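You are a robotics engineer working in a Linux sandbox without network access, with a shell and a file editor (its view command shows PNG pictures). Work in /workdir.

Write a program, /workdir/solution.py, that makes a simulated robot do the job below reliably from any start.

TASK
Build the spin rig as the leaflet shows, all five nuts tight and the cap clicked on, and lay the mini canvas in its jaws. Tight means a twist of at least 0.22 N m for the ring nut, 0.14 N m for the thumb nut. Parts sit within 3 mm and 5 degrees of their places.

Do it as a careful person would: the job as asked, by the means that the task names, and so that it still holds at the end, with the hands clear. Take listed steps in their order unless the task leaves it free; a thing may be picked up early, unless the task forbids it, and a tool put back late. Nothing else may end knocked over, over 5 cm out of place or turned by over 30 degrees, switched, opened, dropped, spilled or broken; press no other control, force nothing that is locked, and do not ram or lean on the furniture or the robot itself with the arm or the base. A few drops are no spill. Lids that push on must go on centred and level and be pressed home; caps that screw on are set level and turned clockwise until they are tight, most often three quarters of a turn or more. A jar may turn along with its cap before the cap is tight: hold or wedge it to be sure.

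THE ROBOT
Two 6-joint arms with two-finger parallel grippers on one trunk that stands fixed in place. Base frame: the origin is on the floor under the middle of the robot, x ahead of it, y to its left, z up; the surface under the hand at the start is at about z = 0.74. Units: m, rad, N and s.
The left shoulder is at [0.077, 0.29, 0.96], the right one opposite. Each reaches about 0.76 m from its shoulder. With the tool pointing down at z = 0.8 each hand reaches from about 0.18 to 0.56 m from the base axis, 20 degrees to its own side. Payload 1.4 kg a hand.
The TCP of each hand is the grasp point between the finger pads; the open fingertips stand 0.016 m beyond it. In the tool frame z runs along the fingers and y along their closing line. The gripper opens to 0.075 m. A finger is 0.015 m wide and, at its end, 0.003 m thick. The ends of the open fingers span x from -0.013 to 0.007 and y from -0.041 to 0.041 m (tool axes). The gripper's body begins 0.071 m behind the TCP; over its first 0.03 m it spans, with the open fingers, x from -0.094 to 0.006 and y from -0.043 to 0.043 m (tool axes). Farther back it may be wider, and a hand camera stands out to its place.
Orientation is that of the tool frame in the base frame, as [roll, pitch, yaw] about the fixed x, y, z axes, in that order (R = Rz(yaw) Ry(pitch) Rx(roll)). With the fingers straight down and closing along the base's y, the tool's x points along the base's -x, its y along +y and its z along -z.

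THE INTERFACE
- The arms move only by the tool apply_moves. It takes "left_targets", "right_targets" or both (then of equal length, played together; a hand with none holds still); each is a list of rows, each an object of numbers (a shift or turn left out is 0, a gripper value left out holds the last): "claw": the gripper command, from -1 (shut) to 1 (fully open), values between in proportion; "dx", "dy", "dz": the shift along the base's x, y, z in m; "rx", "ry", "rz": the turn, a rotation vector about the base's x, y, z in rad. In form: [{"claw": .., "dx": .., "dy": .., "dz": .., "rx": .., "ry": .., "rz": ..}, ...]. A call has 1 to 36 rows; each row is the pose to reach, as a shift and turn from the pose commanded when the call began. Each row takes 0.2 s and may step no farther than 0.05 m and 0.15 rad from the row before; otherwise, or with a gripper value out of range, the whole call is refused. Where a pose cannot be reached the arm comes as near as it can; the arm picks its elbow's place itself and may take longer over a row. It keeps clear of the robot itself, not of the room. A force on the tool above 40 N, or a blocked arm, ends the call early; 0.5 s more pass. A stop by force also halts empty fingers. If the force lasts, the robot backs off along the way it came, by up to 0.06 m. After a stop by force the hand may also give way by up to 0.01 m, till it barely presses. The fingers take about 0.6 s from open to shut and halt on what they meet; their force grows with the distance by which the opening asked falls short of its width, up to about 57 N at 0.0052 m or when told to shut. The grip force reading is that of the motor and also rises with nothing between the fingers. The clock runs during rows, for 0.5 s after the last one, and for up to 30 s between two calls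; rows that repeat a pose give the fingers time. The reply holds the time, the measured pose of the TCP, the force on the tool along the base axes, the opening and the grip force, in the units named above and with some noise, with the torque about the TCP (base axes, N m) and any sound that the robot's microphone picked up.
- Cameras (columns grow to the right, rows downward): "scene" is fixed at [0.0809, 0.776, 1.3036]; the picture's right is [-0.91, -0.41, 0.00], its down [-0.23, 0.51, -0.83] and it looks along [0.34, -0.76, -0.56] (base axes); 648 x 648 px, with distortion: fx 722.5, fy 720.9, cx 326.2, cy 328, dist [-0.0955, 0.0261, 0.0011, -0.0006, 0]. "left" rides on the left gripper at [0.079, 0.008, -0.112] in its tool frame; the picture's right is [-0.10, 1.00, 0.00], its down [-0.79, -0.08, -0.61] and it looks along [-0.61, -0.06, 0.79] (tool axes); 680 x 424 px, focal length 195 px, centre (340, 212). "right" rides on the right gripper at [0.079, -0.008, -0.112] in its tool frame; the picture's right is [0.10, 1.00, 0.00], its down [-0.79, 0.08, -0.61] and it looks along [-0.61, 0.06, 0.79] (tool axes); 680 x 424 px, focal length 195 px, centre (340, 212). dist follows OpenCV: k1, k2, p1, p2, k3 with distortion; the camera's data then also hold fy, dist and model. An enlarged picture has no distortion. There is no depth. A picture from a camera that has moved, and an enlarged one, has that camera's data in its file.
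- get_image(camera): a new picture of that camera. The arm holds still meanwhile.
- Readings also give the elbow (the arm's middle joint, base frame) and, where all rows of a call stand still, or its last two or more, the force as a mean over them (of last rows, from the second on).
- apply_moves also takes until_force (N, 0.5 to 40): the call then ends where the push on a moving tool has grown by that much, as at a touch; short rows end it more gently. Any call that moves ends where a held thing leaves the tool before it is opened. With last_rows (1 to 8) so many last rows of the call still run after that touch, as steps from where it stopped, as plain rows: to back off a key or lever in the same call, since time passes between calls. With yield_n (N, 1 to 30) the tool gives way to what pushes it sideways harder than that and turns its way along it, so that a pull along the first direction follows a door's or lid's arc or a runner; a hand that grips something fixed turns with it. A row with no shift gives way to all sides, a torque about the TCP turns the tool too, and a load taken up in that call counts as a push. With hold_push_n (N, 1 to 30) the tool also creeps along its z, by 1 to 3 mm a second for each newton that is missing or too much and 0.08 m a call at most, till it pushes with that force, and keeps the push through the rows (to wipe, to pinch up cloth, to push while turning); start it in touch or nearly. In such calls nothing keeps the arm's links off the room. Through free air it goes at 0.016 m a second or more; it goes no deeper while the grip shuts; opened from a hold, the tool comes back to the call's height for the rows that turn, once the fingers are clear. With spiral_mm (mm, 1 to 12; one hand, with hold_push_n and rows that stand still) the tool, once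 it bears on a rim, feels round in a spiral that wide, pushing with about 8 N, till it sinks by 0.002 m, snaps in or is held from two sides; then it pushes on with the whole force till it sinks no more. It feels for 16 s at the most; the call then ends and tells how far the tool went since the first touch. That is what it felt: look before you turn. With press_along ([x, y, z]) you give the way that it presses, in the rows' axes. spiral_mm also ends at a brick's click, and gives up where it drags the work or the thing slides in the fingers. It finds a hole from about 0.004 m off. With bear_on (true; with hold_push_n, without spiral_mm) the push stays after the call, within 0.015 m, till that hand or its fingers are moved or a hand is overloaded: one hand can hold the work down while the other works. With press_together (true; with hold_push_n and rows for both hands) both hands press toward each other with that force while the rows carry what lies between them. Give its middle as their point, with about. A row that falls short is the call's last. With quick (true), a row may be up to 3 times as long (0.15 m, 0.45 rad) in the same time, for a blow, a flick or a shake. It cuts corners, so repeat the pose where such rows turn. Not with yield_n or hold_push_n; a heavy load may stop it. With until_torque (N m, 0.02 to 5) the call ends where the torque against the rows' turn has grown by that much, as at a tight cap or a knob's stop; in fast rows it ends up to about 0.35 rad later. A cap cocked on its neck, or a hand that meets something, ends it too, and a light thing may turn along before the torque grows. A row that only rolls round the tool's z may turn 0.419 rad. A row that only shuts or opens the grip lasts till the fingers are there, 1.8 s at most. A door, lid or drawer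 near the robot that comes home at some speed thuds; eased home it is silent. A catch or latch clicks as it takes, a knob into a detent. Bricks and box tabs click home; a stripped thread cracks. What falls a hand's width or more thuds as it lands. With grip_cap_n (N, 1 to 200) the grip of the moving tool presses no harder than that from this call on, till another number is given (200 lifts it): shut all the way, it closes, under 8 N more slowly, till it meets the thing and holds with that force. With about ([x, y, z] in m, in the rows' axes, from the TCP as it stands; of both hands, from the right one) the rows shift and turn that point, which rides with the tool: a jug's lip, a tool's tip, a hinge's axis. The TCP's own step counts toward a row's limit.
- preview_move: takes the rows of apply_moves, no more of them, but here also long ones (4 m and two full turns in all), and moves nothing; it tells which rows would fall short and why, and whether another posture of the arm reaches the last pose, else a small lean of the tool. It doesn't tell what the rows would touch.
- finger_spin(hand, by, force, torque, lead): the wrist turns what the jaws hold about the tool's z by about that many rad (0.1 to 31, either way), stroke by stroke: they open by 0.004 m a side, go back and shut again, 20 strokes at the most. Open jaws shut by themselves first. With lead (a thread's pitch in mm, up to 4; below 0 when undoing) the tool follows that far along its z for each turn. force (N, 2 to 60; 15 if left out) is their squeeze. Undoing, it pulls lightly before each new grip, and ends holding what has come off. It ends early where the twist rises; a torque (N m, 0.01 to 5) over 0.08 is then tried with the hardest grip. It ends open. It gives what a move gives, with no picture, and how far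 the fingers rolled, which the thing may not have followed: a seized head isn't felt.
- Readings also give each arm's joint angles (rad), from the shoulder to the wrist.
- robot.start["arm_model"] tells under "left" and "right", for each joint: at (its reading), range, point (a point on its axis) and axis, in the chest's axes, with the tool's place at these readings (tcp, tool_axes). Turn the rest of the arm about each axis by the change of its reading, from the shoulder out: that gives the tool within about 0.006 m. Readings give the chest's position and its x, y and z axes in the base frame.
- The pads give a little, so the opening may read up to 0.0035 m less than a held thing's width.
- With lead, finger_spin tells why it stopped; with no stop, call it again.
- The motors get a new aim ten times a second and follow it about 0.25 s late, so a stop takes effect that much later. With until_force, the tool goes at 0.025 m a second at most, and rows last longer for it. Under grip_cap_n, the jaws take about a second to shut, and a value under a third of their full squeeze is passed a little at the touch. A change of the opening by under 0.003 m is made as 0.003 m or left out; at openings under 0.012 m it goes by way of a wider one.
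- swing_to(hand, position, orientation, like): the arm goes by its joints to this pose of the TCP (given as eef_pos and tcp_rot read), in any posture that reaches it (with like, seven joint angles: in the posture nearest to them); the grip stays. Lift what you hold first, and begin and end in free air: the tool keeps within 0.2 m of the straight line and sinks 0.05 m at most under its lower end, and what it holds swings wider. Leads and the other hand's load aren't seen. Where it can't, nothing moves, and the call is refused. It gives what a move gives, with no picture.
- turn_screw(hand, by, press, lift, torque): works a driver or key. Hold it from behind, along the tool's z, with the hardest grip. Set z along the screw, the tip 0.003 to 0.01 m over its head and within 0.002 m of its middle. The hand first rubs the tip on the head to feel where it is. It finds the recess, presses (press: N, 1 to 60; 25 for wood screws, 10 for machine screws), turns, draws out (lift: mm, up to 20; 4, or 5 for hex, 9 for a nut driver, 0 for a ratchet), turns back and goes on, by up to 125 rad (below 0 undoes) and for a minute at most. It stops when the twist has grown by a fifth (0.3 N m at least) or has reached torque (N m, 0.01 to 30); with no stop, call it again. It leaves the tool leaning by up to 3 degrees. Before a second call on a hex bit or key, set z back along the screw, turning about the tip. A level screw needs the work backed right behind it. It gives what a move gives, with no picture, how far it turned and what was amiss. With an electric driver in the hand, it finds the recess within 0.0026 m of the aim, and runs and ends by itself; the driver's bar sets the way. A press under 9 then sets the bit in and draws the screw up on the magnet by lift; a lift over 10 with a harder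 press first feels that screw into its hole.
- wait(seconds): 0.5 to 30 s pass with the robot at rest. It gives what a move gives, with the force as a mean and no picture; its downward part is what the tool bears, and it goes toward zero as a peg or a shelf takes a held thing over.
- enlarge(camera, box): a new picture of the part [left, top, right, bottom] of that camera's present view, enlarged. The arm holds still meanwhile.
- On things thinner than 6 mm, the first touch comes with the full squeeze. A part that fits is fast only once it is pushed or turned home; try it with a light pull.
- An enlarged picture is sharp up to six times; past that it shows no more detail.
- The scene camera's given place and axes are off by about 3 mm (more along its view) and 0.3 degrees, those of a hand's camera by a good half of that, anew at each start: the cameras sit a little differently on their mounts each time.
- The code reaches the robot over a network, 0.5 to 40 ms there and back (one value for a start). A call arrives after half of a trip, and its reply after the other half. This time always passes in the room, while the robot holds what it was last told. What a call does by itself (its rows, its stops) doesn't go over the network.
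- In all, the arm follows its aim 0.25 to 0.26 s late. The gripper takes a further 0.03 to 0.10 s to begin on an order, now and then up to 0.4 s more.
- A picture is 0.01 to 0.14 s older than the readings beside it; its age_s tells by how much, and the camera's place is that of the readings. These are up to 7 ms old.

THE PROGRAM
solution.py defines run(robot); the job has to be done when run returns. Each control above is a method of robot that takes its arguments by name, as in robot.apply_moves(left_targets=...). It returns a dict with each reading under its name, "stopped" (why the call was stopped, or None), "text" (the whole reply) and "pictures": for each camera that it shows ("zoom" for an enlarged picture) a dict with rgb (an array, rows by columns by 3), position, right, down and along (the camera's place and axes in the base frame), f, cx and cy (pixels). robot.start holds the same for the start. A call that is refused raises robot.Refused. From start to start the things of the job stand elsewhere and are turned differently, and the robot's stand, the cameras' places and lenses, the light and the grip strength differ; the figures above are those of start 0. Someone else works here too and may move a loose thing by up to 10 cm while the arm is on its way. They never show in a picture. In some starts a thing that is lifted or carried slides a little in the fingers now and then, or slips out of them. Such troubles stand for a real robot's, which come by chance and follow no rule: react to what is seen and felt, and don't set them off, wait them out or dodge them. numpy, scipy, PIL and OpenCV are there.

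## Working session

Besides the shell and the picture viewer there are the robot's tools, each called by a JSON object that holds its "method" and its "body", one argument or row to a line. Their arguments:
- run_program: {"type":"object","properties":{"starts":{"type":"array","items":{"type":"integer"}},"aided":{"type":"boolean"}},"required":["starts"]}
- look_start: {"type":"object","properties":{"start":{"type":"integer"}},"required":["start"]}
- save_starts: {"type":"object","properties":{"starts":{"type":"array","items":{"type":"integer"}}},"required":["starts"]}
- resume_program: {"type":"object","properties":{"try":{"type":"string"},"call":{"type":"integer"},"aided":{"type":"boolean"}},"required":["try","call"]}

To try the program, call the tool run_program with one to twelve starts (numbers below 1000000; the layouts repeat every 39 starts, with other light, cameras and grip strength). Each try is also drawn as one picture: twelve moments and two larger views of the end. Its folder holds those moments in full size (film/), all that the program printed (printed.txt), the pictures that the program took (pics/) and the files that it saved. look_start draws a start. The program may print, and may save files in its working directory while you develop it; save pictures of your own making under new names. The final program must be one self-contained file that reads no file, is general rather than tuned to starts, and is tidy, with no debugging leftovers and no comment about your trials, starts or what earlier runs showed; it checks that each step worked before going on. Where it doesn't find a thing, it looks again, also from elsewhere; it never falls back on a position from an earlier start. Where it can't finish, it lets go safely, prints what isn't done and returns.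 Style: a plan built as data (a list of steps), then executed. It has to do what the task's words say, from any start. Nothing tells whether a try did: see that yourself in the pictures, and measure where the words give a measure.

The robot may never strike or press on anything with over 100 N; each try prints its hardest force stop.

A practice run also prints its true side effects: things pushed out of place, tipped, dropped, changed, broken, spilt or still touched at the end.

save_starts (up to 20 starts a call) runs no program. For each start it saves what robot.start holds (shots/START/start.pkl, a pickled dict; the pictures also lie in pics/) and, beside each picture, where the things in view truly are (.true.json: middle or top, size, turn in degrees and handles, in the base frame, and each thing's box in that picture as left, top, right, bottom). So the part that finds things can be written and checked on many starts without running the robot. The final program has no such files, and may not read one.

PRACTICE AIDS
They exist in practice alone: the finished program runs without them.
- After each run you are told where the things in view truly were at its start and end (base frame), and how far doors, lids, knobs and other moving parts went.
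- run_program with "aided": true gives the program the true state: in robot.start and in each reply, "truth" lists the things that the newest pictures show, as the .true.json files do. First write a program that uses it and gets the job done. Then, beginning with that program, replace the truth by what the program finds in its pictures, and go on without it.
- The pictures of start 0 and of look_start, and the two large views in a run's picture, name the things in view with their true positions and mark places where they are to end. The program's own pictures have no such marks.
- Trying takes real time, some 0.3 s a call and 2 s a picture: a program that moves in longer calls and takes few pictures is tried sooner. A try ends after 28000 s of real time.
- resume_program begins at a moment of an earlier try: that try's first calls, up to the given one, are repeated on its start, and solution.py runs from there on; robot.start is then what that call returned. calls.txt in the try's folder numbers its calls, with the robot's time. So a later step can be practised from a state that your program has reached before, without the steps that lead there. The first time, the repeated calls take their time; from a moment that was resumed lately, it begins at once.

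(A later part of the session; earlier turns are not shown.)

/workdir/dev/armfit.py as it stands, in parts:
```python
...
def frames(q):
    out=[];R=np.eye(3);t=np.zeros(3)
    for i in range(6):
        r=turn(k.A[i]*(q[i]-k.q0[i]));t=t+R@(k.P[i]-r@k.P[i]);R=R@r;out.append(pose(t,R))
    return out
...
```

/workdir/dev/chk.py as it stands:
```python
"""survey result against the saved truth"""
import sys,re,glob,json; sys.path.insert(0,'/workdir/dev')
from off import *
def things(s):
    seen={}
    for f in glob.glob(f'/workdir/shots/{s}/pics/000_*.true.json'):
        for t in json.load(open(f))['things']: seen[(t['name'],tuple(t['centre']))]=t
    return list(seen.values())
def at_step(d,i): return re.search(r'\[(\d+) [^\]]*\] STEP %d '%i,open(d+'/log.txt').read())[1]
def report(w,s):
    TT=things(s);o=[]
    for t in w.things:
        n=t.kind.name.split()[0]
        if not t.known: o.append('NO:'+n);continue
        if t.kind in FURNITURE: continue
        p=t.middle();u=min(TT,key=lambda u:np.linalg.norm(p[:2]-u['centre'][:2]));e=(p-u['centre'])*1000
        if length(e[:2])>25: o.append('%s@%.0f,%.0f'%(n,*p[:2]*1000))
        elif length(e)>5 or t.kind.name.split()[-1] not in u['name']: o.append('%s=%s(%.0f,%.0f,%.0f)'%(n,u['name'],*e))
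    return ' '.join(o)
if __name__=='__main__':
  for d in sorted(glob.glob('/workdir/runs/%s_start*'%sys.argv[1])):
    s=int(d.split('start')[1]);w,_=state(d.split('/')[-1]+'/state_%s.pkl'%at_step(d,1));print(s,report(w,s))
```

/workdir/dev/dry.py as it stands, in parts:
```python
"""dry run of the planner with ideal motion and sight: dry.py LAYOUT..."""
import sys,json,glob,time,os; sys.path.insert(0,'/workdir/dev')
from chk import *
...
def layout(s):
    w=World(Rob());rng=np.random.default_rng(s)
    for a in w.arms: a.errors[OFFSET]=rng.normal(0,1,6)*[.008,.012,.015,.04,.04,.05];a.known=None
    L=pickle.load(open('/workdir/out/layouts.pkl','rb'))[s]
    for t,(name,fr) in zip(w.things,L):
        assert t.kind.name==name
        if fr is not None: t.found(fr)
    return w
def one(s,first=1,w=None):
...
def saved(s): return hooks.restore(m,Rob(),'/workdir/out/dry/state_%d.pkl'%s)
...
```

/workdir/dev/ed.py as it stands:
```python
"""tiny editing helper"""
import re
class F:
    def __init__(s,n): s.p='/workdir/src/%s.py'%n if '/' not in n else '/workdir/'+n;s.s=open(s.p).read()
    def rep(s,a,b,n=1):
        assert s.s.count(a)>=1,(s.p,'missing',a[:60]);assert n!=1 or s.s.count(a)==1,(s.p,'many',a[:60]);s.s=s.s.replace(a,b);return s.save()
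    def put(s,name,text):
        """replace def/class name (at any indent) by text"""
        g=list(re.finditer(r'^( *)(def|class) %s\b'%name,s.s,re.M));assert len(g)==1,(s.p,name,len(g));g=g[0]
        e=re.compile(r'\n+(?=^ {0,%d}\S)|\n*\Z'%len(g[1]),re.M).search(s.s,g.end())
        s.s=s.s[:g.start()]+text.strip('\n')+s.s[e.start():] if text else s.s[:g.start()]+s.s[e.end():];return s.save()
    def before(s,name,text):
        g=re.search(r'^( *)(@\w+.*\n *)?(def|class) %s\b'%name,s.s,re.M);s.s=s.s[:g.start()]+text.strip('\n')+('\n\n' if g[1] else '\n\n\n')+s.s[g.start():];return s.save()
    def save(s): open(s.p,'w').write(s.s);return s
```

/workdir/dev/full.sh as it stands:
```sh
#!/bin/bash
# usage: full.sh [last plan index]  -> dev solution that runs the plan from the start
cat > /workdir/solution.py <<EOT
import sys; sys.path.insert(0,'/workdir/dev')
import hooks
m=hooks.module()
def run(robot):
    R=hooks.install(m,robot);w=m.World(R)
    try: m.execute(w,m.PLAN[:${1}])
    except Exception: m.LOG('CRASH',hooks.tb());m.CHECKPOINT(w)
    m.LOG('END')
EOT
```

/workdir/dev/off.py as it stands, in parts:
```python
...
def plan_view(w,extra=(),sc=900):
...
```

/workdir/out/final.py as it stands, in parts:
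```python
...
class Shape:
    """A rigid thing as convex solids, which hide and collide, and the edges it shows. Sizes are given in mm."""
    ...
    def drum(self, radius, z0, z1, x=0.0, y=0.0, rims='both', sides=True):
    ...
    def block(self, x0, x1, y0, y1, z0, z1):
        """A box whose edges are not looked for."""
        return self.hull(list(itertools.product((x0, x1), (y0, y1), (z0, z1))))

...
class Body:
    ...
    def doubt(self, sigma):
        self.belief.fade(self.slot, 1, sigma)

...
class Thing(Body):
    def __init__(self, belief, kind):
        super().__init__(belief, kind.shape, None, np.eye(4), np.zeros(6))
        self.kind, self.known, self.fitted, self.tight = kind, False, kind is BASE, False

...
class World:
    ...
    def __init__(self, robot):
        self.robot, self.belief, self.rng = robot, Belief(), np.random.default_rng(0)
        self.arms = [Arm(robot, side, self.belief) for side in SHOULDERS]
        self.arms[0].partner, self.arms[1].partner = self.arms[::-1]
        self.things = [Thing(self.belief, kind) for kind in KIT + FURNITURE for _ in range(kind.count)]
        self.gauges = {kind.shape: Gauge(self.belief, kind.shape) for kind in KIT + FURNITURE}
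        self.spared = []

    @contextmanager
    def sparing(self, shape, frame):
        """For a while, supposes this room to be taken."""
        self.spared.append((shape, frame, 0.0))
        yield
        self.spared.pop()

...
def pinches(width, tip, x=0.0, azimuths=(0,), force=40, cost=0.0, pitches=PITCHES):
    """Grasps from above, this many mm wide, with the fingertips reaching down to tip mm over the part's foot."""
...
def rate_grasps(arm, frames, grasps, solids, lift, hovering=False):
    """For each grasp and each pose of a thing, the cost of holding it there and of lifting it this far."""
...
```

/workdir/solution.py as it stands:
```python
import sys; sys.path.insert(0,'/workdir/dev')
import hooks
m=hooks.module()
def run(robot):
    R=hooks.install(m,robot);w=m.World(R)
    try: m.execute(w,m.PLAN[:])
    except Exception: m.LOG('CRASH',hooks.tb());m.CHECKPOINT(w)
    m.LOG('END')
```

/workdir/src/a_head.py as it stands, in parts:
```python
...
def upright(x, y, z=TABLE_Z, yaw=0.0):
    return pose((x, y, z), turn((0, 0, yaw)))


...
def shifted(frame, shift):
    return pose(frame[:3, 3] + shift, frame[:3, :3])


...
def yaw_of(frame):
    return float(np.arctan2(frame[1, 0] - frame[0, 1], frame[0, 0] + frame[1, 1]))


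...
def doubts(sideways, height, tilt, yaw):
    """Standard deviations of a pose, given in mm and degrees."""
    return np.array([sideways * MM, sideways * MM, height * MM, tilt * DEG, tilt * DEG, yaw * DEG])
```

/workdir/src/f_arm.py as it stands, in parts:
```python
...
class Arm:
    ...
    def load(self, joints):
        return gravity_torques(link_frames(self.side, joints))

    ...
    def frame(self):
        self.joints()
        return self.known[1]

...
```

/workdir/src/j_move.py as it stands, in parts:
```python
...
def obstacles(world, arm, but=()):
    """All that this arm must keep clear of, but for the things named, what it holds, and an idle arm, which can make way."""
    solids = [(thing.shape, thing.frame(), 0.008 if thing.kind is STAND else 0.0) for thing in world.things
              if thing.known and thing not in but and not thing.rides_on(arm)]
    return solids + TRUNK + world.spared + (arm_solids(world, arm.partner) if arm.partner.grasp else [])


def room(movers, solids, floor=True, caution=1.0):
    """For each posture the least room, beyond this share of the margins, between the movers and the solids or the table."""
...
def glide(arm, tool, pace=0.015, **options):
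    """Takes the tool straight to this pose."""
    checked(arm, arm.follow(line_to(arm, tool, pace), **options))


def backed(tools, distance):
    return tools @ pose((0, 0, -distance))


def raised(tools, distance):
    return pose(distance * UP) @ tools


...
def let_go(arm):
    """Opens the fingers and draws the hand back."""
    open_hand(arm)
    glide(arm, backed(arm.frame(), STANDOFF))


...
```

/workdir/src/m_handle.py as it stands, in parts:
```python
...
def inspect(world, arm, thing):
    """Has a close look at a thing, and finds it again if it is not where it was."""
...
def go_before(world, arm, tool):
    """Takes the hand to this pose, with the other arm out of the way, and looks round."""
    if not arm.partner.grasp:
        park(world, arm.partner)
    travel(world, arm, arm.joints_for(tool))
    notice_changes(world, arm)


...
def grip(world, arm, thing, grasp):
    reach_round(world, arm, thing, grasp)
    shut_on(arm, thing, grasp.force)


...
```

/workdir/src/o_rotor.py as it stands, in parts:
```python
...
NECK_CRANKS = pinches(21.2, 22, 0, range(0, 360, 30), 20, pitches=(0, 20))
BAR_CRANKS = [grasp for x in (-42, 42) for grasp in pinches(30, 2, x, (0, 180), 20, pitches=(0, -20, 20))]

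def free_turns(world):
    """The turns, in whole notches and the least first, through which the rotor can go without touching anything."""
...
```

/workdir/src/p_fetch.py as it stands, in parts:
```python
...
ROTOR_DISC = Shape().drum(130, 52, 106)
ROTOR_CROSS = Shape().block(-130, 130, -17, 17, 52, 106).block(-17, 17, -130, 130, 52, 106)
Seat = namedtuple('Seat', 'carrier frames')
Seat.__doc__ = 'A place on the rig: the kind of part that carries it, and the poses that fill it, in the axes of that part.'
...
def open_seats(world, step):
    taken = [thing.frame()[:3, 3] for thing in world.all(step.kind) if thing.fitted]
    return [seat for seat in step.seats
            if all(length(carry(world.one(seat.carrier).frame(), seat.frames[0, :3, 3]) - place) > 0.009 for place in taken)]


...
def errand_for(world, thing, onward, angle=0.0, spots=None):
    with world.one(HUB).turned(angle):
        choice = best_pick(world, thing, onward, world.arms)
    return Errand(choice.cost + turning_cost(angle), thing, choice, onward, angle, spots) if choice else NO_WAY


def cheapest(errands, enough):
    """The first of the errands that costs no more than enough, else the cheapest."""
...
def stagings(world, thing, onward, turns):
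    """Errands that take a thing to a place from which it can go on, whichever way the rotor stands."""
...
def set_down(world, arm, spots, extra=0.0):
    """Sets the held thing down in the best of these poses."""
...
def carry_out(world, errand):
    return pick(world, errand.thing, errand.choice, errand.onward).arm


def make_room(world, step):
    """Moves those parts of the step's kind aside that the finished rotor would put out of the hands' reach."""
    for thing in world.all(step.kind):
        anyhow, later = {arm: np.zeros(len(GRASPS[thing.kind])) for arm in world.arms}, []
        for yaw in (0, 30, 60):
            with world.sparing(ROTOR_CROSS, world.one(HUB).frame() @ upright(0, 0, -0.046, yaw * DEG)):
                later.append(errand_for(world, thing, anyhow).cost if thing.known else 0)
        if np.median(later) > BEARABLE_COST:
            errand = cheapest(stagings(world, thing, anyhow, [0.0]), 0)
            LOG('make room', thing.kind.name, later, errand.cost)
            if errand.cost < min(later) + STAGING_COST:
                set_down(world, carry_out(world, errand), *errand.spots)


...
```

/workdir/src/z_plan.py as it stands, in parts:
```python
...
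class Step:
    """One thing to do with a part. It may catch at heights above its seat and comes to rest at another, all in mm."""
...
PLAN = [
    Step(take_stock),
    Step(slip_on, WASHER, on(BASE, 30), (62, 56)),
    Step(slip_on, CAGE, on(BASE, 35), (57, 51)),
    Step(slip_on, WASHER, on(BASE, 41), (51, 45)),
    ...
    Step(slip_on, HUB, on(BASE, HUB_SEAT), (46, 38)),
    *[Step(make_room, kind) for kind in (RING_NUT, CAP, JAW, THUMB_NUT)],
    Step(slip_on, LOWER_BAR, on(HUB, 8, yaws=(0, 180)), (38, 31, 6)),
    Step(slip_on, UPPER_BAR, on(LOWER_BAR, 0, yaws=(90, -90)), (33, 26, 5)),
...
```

```bash
cd /workdir && cat > dev/x.py <<'E'
from dry import *
w,i=saved(6)
print(i,w.one(BASE).frame()[:3,3]*1000,yaw_of(w.one(HUB).frame())/DEG,np.array(free_turns(w))/DEG)
st=PLAN[22]
for s in open_seats(w,st):
    fr=w.one(s.carrier).frame()@raised(s.frames[0],0.006);print(fr[:3,3]*1000)
    for a in w.arms:
        print(a.side,[why(w,a,fr@upright(0,0,0,-k*NOTCH)@SPIN_GRASPS[THUMB_NUT].tool,.0316) for k in range(24)])
cv2.imwrite('/workdir/out/a.png',plan_view(w))
E
python dev/x.py
```

```text
22 [281.6 154.3 740. ] 135.00000418333713 [0.]
[201.8 234.2 815.5]
left ['cam-floor', 'cam-floor', 'fing-jaw', 'fing-jaw', 'fing-robot', 'fing-robot', 'fing-robot', 'fing-robot', 'j6', 'j6', 'j6', 'j6', 'j6', 'j6', 'j6', 'read-trunk', 'read-trunk', 'read-trunk', 'read-trunk', 'ok', 'fing-jaw', 'cam-floor', 'cam-floor', 'cam-floor']
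right ['j3', 'j6', 'j6', 'j6', 'j6', 'j6', 'j6', 'j6', 'j3', 'j3', 'j3', 'j3', 'j3', 'j3', 'j3', 'j3', 'j3', 'j3', 'j3', 'j3', 'j3', 'j3', 'j3', 'j3']
[201.8  74.4 815.6]
left ['ok', 'ok', 'fing-jaw', 'fing-jaw', 'fing-jaw', 'ok', 'ok', 'ok', 'read-trunk', 'read-trunk', 'fing-robot', 'fing-robot', 'fing-robot', 'fing-robot', 'fing-robot', 'read-trunk', 'j6', 'j6', 'j6', 'j6', 'j6', 'j6', 'j6', 'read-trunk']
right ['ok', 'ok', 'fing-jaw', 'fing-jaw', 'fing-jaw', 'ok', 'ok', 'j6', 'j6', 'j6', 'j6', 'j6', 'j6', 'j6', 'j6', 'ok', 'fing-robot', 'fing-robot', 'fing-robot', 'fing-robot', 'fing-jaw', 'fing-jaw', 'fing-jaw', 'ok']
```

View /workdir/out/a.png

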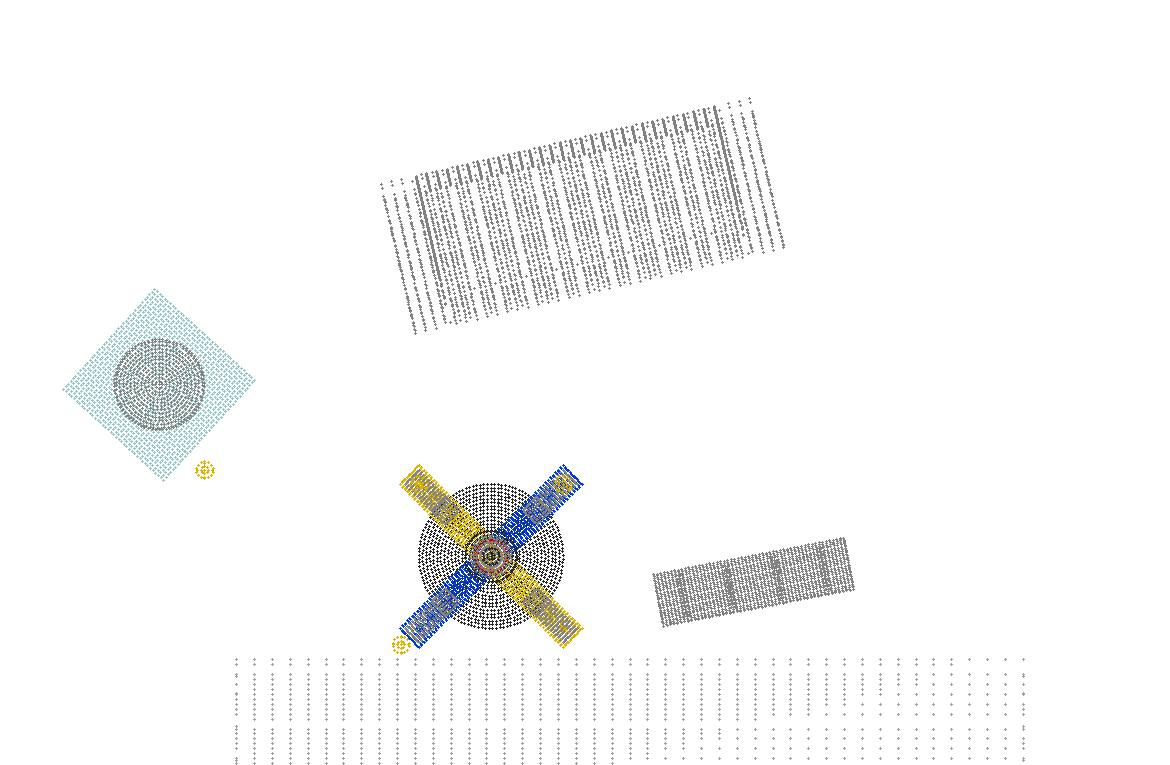

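```bash
cd /workdir && cat > dev/x.py <<'E'
import sys; sys.path.insert(0,'/workdir/dev')
from ed import F
f=F('o_rotor')
f.rep('''BAR_CRANKS =''','''COLLAR_GRASPS = pinches(36, 14, 0, range(0, 360, 15), 55)
BASE_CLEAR_X, MOST_BASE_SHIFT = 0.315, 0.035
BAR_CRANKS =''')
f.before('free_turns','''
def give_rotor_room(world, step):
    """Slides the base a little away from the robot if the bars could not turn past its platform."""
    base = world.one(BASE)
    lack = BASE_CLEAR_X - base.frame()[0, 3]
    if lack <= 0 or base.slid:
        return
    shifts = np.array([(x, y, 0) for x in np.arange(0, 0.04, 0.005) for y in np.arange(-0.03, 0.031, 0.005) if np.hypot(x, y) <= MOST_BASE_SHIFT + 1e-6])
    solids = [(thing.shape, thing.frame(), 0.0) for thing in world.things if thing.known and thing is not base]
    free = room([Mover(base.shape, np.array([shifted(base.frame(), shift) for shift in shifts]), 0.008, 0.0)], solids, False)
    shift = shifts[np.argmax(np.minimum(shifts[:, 0], lack + 0.008) + 2 * np.minimum(free, 0.012) + 0.2 * free - 0.05 * np.linalg.norm(shifts, axis=1))]
    cost, arm, grasp, _ = min((Choice(cost + grasp.cost, arm, grasp) for arm in world.arms for grasp, cost in zip(
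        COLLAR_GRASPS, rate_grasps(arm, np.array([base.frame(), shifted(base.frame(), shift)]), COLLAR_GRASPS, obstacles(world, arm, [base]), STANDOFF).max(axis=1)
        + rate_grasps(arm, base.frame()[None], COLLAR_GRASPS, obstacles(world, arm), STANDOFF)[:, 0])), key=lambda choice: choice.cost)
    LOG('slide base', shift * 1000, arm.side, cost)
    if cost < np.inf and shift[0] > 0:
        go_before(world, arm, backed(base.frame() @ grasp.tool, STANDOFF))
        grip(world, arm, base, grasp)
        before, base.slid = arm.frame(), True
        glide(arm, shifted(before, shift + 0.004 * UP), 0.004, free=False)
        LOG('  slid', gap(arm.frame(), before) * ([1000] * 3 + [57.3] * 3), arm.force)
        glide(arm, shifted(before, shift), 0.004, free=False)
        base.local = shifted(base.local, gap(arm.frame(), before)[:3] * (1, 1, 0))
        base.doubt(doubts(4, 0, 0, 0))
        let_go(arm)
        inspect(world, arm, base)
        LOG('  base at', base.frame()[:3, 3] * 1000)
''')
F('h_world').rep("self.kind, self.known, self.fitted, self.tight = kind, False, kind is BASE, False","self.kind, self.known, self.fitted, self.tight, self.slid = kind, False, kind is BASE, False, False")
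F('z_plan').rep("    Step(take_stock),\n","    Step(take_stock),\n    Step(give_rotor_room),\n")
E
python dev/x.py; python - <<'E'
import json,glob
for s in range(20):
    for f in glob.glob('/workdir/shots/%d/pics/*.true.json'%s):
        t=json.load(open(f));t=t['things'] if isinstance(t,dict) else t
        b=[x for x in t if x['name']=='round rig base']
        if b: print(s,b[0]['centre'],end='; ');break
E
python dev/dry.py 6 3; grep -A3 'slide' out/dry/6.txt out/dry/3.txt
```

```text
0 [0.348, 0.043, 0.786]; 1 [0.328, 0.177, 0.786]; 2 [0.438, 0.122, 0.786]; 3 [0.354, 0.129, 0.786]; 4 [0.411, -0.052, 0.786]; 5 [0.451, -0.124, 0.786]; 6 [0.288, 0.151, 0.786]; 7 [0.34, 0.021, 0.786]; 8 [0.413, 0.106, 0.786]; 9 [0.392, -0.085, 0.786]; 10 [0.327, 0.12, 0.786]; 11 [0.427, 0.133, 0.786]; 12 [0.385, 0.05, 0.786]; 13 [0.372, 0.085, 0.786]; 14 [0.479, 0.044, 0.786]; 15 [0.426, 0.119, 0.786]; 16 [0.492, -0.127, 0.786]; 17 [0.438, 0.037, 0.786]; 18 [0.421, 0.106, 0.786]; 19 [0.368, -0.051, 0.786]; 6 FAILED 24 screw on (thumb nut) 1412s pics 298 cpu 82 t15 t22 | 24 the thumb nut cannot be brought to its seat | 1 hit -7 give_rotor_room
3 OK 1788s pics 345 cpu 66 s11 t22 t24 | 24 the thumb nut cannot be brought to its seat | 25 hit -4 let_go; 26 LIMIT -0.01 let_go; 26 hit -4 let_go
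out/dry/6.txt:[7s c1] slide base [25. 20.  0.] left 0.6542958672634116
out/dry/6.txt-[16s c1]   servo [0. 0. 0.] tilt 0.0
out/dry/6.txt-[17s c1]   servo [ 0. -0.  0.] tilt 0.0
out/dry/6.txt-[19s c1]   shut 35.0 of 36.0
```

```bash
cd /workdir && grep -v -e servo -e shut -e miss -e sank out/dry/6.txt | cut -c1-160 | sed -n '1,12p;/STEP 8/,/STEP 12/p;/STEP 22/,$p'; cat > dev/x.py <<'E'
from dry import *
w,i=saved(6)
print(i,w.one(BASE).frame()[:3,3]*1000,yaw_of(w.one(HUB).frame())/DEG,np.array(free_turns(w))/DEG)
t=[t for t in w.all(THUMB_NUT) if not t.fitted][0];print(t.frame()[:3,3]*1000)
w=layout(6);a=w.arms[0]
for g,p in zip(GRASPS[THUMB_NUT],PITCHES):
    print(p,' '.join(why(w,a,t.frame()@upright(0,0,0,k*NOTCH)@g.tool,.0316) for k in range(24)))
E
python dev/x.py
```

```text
[7s c0] STEP 1 give rotor room
[7s c1] slide base [25. 20.  0.] left 0.6542958672634116
[22s c1]   slid [25. 20.  4. -0. -0. -0.] [ 0.1  0.  -0.3]
[26s c1]   base at [306.6 174.3 740. ]
[26s c1] STEP 2 slip on (bearing washer)
[26s c3] direct 1.0696707962408536 0.0
[26s c3] approach bearing washer left cost 1.07 2
[39s c3]   in hand [-0. -0. -0. -0. -0.  0.]
[39s c3] place cost 0.34916172224626335
[59s c3] SITS bearing washer [ 0. -0.  0. -0. -0.  0.]
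[59s c3] STEP 3 slip on (ball cage)
[59s c4] direct 1.3050637646642906 0.0
[212s c9] STEP 8 make room (ring nut)
[212s c9] STEP 9 make room (cap)
[212s c10] STEP 10 make room (jaw)
[212s c11] STEP 11 make room (thumb nut)
[212s c12] make room thumb nut [inf, inf, inf] inf
[212s c13] STEP 12 slip on (lower bar)
[890s c33] STEP 22 screw on (thumb nut)
[890s c34] direct 1.1498594560109034 0.0
[890s c34] approach thumb nut left cost 1.15 2
[901s c34]   in hand [ 0. -0.  0. -0.  0.  0.]
[901s c35] place cost 0.265557029423255
[916s c35] SITS thumb nut [-0.  0.  6.  0. -0. -0.]
[916s c37] spin 0 3.253773582820697 -119.99999999999999
[916s c38] turn rotor -120 left 0.3619532470846958
[1152s c39] TIGHT 6.416666666666693 0.0
[1152s c39] STEP 23 screw on (thumb nut)
[1152s c40] direct 0.9680689957489603 0.0
[1152s c40] approach thumb nut left cost 0.97 0
[1169s c40]   in hand [ 0. -0. -0.  0.  0.  0.]
[1169s c40] place cost 0.25509267133632973
[1180s c40] SITS thumb nut [ 0. -0.  6.  0.  0.  0.]
[1180s c42] spin 0 2.8937900018240903 0.0
[1412s c43] TIGHT 6.249999999999996 0.0
[1412s c43] STEP 24 screw on (thumb nut)
[1412s c51] direct inf 0.0
[1412s c52] staged inf 0.0
[1412s c52] TROUBLE EXC NoRoom('the thumb nut cannot be brought to its seat') @ screw_on:25 slip_on:14 fetch:177
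[1412s c61] direct inf 0.0
[1412s c62] staged inf 0.0
[1412s c62] TROUBLE EXC NoRoom('the thumb nut cannot be brought to its seat') @ screw_on:25 slip_on:14 fetch:177
[1412s c71] direct inf 0.0
[1412s c72] staged inf 0.0
[1412s c72] TROUBLE EXC NoRoom('the thumb nut cannot be brought to its seat') @ screw_on:25 slip_on:14 fetch:177
[1412s c81] direct inf 0.0
[1412s c82] staged inf 0.0
[1412s c82] TROUBLE EXC NoRoom('the thumb nut cannot be brought to its seat') @ screw_on:25 slip_on:14 fetch:177
24 [306.6 174.3 740. ] 60.000006089753334 [   0.  -15.   15.  -30.   30.  -45.   45.  -60.   60.  -75.   75.  -90.   90. -105.  105. -120.  120. -135.  135. -150.  150. -165.  165. -180.  180.]
[183.5 254.2 740. ]
0 cam-floor palm-robot palm-robot palm-robot fore-floor fore-floor fore-floor j3 j6 j6 j6 j6 j6 j6 j3 fore-floor fore-floor fore-floor palm-robot palm-robot palm-robot palm-robot palm-robot palm-robot
10 fore-floor fore-floor fore-floor fore-floor fore-floor fore-floor fore-floor j6 j6 j6 j6 j6 j6 j6 j6 fore-floor fore-floor fore-floor fore-floor fore-floor fore-floor fore-floor fore-floor fore-floor
-10 cam-floor cam-floor palm-robot palm-robot palm-robot palm-robot fore-floor j3 j3 j6 j6 j6 j6 j3 j3 fore-floor palm-robot palm-robot palm-robot palm-robot palm-robot palm-robot palm-robot cam-floor
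20 j3 j3 j3 fore-floor fore-floor fore-floor j6 j6 j6 j6 j6 j6 j6 j6 j6 j6 fore-floor fore-floor fore-floor j3 j3 j3 j3 j3
-20 cam-floor cam-floor read-trunk palm-robot palm-robot palm-robot palm-robot j3 j3 j3 j6 j6 j3 j3 j3 wrist-robot wrist-robot wrist-robot wrist-robot palm-robot palm-robot palm-base cam-floor cam-floor
30 j3 j3 j3 fore-floor fore-floor j6 j6 j6 j6 j6 j6 j6 j6 j6 j6 j6 j6 palm-robot fore-floor j3 j3 j3 j3 j3
-30 ok ok read-trunk palm-robot palm-robot wrist-robot wrist-robot wrist-floor j3 j3 j2 j2 j3 j3 wrist-floor wrist-robot wrist-robot wrist-robot wrist-robot wrist-robot wrist-base wrist-base palm-base ok
38 j3 j3 j3 fore-floor j6 j6 j6 j6 j6 j6 j6 j6 j6 j6 j6 j6 j6 j6 fore-floor j3 j3 j3 j3 j3
45 j3 j3 j3 j6 j6 j6 j6 j6 j6 j6 j6 j6 j6 j6 j6 j6 j6 j6 palm-robot fore-floor j3 j3 j2 j2
51 j3 j3 fore-floor j6 j6 j6 j6 j6 j6 j6 j6 j6 j6 j6 j6 j6 j6 j6 j6 wrist-floor j3 j3 j2 j2
```

```bash
cd /workdir && cat > dev/x.py <<'E'
import sys; sys.path.insert(0,'/workdir/dev')
from ed import F
f=F('o_rotor')
f.rep('''COLLAR_GRASPS = pinches(36, 14, 0, range(0, 360, 15), 55)
BASE_CLEAR_X, MOST_BASE_SHIFT = 0.315, 0.035
''','')
f.put('give_rotor_room','')
F('h_world').rep("self.kind, self.known, self.fitted, self.tight, self.slid = kind, False, kind is BASE, False, False","self.kind, self.known, self.fitted, self.tight = kind, False, kind is BASE, False").rep("        self.spared = []\n","        self.spared, self.base_slid = [], False\n")
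f=F('p_fetch')
f.put('make_room','')
f.rep('''ROTOR_CROSS = Shape().block(-130, 130, -17, 17, 52, 106).block(-17, 17, -130, 130, 52, 106)
''','')
open('/workdir/src/p_room.py','w').write('''# ---------------------------------------------------------------- making room for the rig

COLUMN = Shape().drum(80, 0, 10).drum(29, 10, 60).drum(11, 60, 92)
ROTOR_CROSS = Shape().block(-130, 130, -17, 17, 52, 106).block(-17, 17, -130, 130, 52, 106)
COLLAR_GRASPS = pinches(36, 14, 0, range(0, 360, 15), 55)
CLEAR_OF_PLATFORM, MOST_SLIDE = 0.315, 0.036


def move_aside(world, shape, frames):
    """Moves those small parts aside that this shape, in most of these poses, would put out of the hands' reach."""
    for thing in world.things:
        if thing.known and not thing.fitted and thing.kind in GRASPS and not thing.kind.large:
            anyhow, later = {arm: np.zeros(len(GRASPS[thing.kind])) for arm in world.arms}, []
            for frame in frames:
                with world.sparing(shape, frame):
                    later.append(errand_for(world, thing, anyhow).cost)
            if np.median(later) > max(BEARABLE_COST, errand_for(world, thing, anyhow).cost + 1):
                errand = cheapest(stagings(world, thing, anyhow, [0.0]), 0)
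                LOG('make room', thing.kind.name, later, errand.cost)
                if errand.cost < min(later) + STAGING_COST:
                    set_down(world, carry_out(world, errand), *errand.spots)


def best_slide(world):
    """The shift that takes the base so far from the robot that the bars can turn past its platform."""
    base = world.one(BASE)
    lack = CLEAR_OF_PLATFORM - base.frame()[0, 3]
    if lack <= 0 or world.base_slid:
        return np.zeros(3)
    shifts = np.array([(x, y, 0) for x in np.arange(0, 0.04, 0.005) for y in np.arange(-0.03, 0.031, 0.005) if np.hypot(x, y) < MOST_SLIDE])
    solids = [(thing.shape, thing.frame(), 0.0) for thing in world.things if thing.known and thing is not base]
    free = room([Mover(base.shape, np.array([shifted(base.frame(), shift) for shift in shifts]), 0.008, 0.0)], solids, False)
    return shifts[np.argmax(np.minimum(shifts[:, 0], lack + 0.008) + 2 * np.minimum(free, 0.012) + 0.1 * free - 0.05 * np.abs(shifts[:, 1]))]


def slide_base(world, shift):
    """Takes the base by its collar and slides it."""
    base, choices = world.one(BASE), []
    for arm in world.arms:
        costs = (rate_grasps(arm, base.frame()[None], COLLAR_GRASPS, obstacles(world, arm), STANDOFF)
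                 + rate_grasps(arm, shifted(base.frame(), shift)[None], COLLAR_GRASPS, obstacles(world, arm, [base]), STANDOFF))
        choices += [Choice(cost + grasp.cost, arm, grasp) for cost, grasp in zip(costs[:, 0], COLLAR_GRASPS)]
    cost, arm, grasp, _ = min(choices, key=lambda choice: choice.cost)
    LOG('slide base', shift * 1000, arm.side, cost)
    if cost < np.inf:
        go_before(world, arm, backed(base.frame() @ grasp.tool, STANDOFF))
        grip(world, arm, base, grasp)
        before, world.base_slid = arm.frame(), True
        for lift in (0.004, 0):
            glide(arm, shifted(before, shift + lift * UP), 0.004, free=False)
            LOG('  slid', gap(arm.frame(), before) * ([1000] * 3 + [57.3] * 3), arm.force)
        base.local = shifted(base.local, gap(arm.frame(), before)[:3] * (1, 1, 0))
        base.doubt(doubts(4, 0, 0, 0))
        let_go(arm)
        inspect(world, arm, base)
        LOG('  base at', base.frame()[:3, 3] * 1000)


def make_room_for_column(world, step):
    move_aside(world, COLUMN, [shifted(world.one(BASE).frame(), best_slide(world))])
    if best_slide(world).any():
        slide_base(world, best_slide(world))


def make_room_for_rotor(world, step):
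    move_aside(world, ROTOR_CROSS, [world.one(HUB).frame() @ upright(0, 0, -HUB_SEAT * MM, yaw * DEG) for yaw in (0, 30, 60)])
''')
F('z_plan').rep("Step(give_rotor_room)","Step(make_room_for_column)").rep("    *[Step(make_room, kind) for kind in (RING_NUT, CAP, JAW, THUMB_NUT)],\n","    Step(make_room_for_rotor),\n")
E
python dev/x.py; python dev/dry.py 6 3; grep -A1 -e 'slide' -e 'make room' out/dry/6.txt out/dry/3.txt
```

```text
6 FAILED 21 screw on (thumb nut) 1413s pics 298 cpu 95 t12 t19 | 21 the thumb nut cannot be brought to its seat | 1 hit -5 slide_base
3 OK 1788s pics 345 cpu 82 s8 t19 t21 | 21 the thumb nut cannot be brought to its seat | 22 hit -4 let_go; 23 LIMIT -0.01 let_go; 23 hit -4 let_go
out/dry/6.txt:[7s c0] STEP 1 make room for column
out/dry/6.txt:[7s c10] slide base [25. 25.  0.] left 0.6539509901310205
out/dry/6.txt-[16s c10]   servo [0. 0. 0.] tilt 0.0
--
out/dry/6.txt:[213s c18] STEP 8 make room for rotor
out/dry/6.txt-[213s c26] STEP 9 slip on (lower bar)
--
out/dry/3.txt:[7s c0] STEP 1 make room for column
out/dry/3.txt-[7s c11] STEP 2 slip on (bearing washer)
--
out/dry/3.txt:[209s c21] STEP 8 make room for rotor
out/dry/3.txt:[209s c24] make room jaw [inf, np.float64(0.7613450164062825), inf] 2.6477479467727454
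out/dry/3.txt:[209s c31] make room thumb nut [inf, inf, inf] 3.6777835045960865
out/dry/3.txt-[209s c31] approach thumb nut right cost 3.68 6
```

```bash
cd /workdir && cat > dev/x.py <<'E'
from dry import *
w=layout(6);a=w.arms[0]
t=min(w.all(THUMB_NUT),key=lambda t:t.frame()[0,3])
anyhow={arm: np.zeros(len(GRASPS[t.kind])) for arm in w.arms}
print(errand_for(w,t,anyhow).cost)
for p in (-20,-25,-30,-38,-45):
  g=pinches(19.6,2.5,pitches=(p,))[0]
  for k in (-3,-2,-1,0,1,2,3):
    T=t.frame()@upright(0,0,0,k*NOTCH)@g.tool
    print(p,k,' '.join(why(w,a,X,.0316) for X in (T,backed(T,.025),backed(T,.05),raised(T,.05))))
E
python dev/x.py
```

```text
inf
-20 -3 palm-base palm-robot read-trunk cam-floor
-20 -2 cam-floor read-trunk root-base cam-floor
-20 -1 cam-floor read-trunk ok cam-floor
-20 0 cam-floor read-trunk ok cam-floor
-20 1 cam-floor read-trunk ok cam-floor
-20 2 read-trunk read-trunk read-trunk fing-robot
-20 3 palm-robot palm-robot read-trunk fing-robot
-25 -3 palm-base palm-base palm-base fing-robot
-25 -2 palm-base palm-base palm-base fing-robot
-25 -1 read-trunk ok ok read-trunk
-25 0 read-trunk ok ok read-trunk
-25 1 ok ok ok read-trunk
-25 2 read-trunk read-trunk ok fing-robot
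-25 3 palm-robot read-trunk read-trunk fing-robot
-30 -3 wrist-base palm-base palm-base fing-robot
-30 -2 palm-base palm-base palm-base fing-robot
-30 -1 ok ok ok read-trunk
-30 0 ok ok ok read-trunk
-30 1 ok ok ok read-trunk
-30 2 read-trunk ok ok fing-robot
-30 3 palm-robot read-trunk read-trunk fing-robot
-38 -3 wrist-base palm-base palm-base palm-base
-38 -2 wrist-base palm-base palm-base palm-base
-38 -1 palm-base ok ok read-trunk
-38 0 palm-base ok ok read-trunk
-38 1 ok ok ok read-trunk
-38 2 palm-lower bar ok ok fing-robot
-38 3 palm-lower bar read-trunk ok fing-robot
-45 -3 wrist-base palm-base palm-base palm-base
-45 -2 wrist-base palm-base palm-base palm-base
-45 -1 palm-floor palm-base ok read-trunk
-45 0 palm-floor palm-base ok read-trunk
-45 1 palm-floor palm-lower bar ok read-trunk
-45 2 wrist-lower bar palm-lower bar ok fing-robot
-45 3 palm-floor palm-lower bar ok fing-robot
```

```bash
cd /workdir && cat > dev/x.py <<'E'
import sys; sys.path.insert(0,'/workdir/dev')
from ed import F
F('l_grasp').rep("grasps, obstacles(world, arm), STANDOFF)\n    tools","grasps, obstacles(world, arm), STANDOFF if thing.kind.large else 0.015)\n    tools")
E
python dev/x.py; python dev/dry.py 6 3; grep -A1 -e 'slide' -e 'make room [a-z ]*\[' out/dry/6.txt out/dry/3.txt
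```

```text
6 OK 1726s pics 348 cpu 68 s1 t12 t20 t22 |  | 1 hit -5 slide_base; 22 hit -8 let_go
3 OK 1788s pics 345 cpu 83 s8 t19 t21 | 21 the thumb nut cannot be brought to its seat | 22 hit -4 let_go; 23 LIMIT -0.01 let_go; 23 hit -4 let_go
out/dry/6.txt:[7s c10] make room thumb nut [inf] 4.0156293456096614
out/dry/6.txt-[7s c10] approach thumb nut left cost 4.02 6
--
out/dry/6.txt:[32s c11] slide base [25. 25.  0.] left 0.6539509901310205
out/dry/6.txt-[42s c11]   servo [0. 0. 0.] tilt 0.0
--
out/dry/3.txt:[210s c23] make room jaw [inf, np.float64(0.7590180962741011), inf] 2.6477917087714555
out/dry/3.txt:[210s c31] make room thumb nut [inf, inf, inf] 3.670421187479756
out/dry/3.txt-[210s c31] approach thumb nut right cost 3.67 6
```

```bash
cd /workdir && dev/full.sh && df -h /workdir | tail -1 && du -sh runs
```

```text
/dev/vda        252G  3.5G   78G   5% /
1.8G	runs
```

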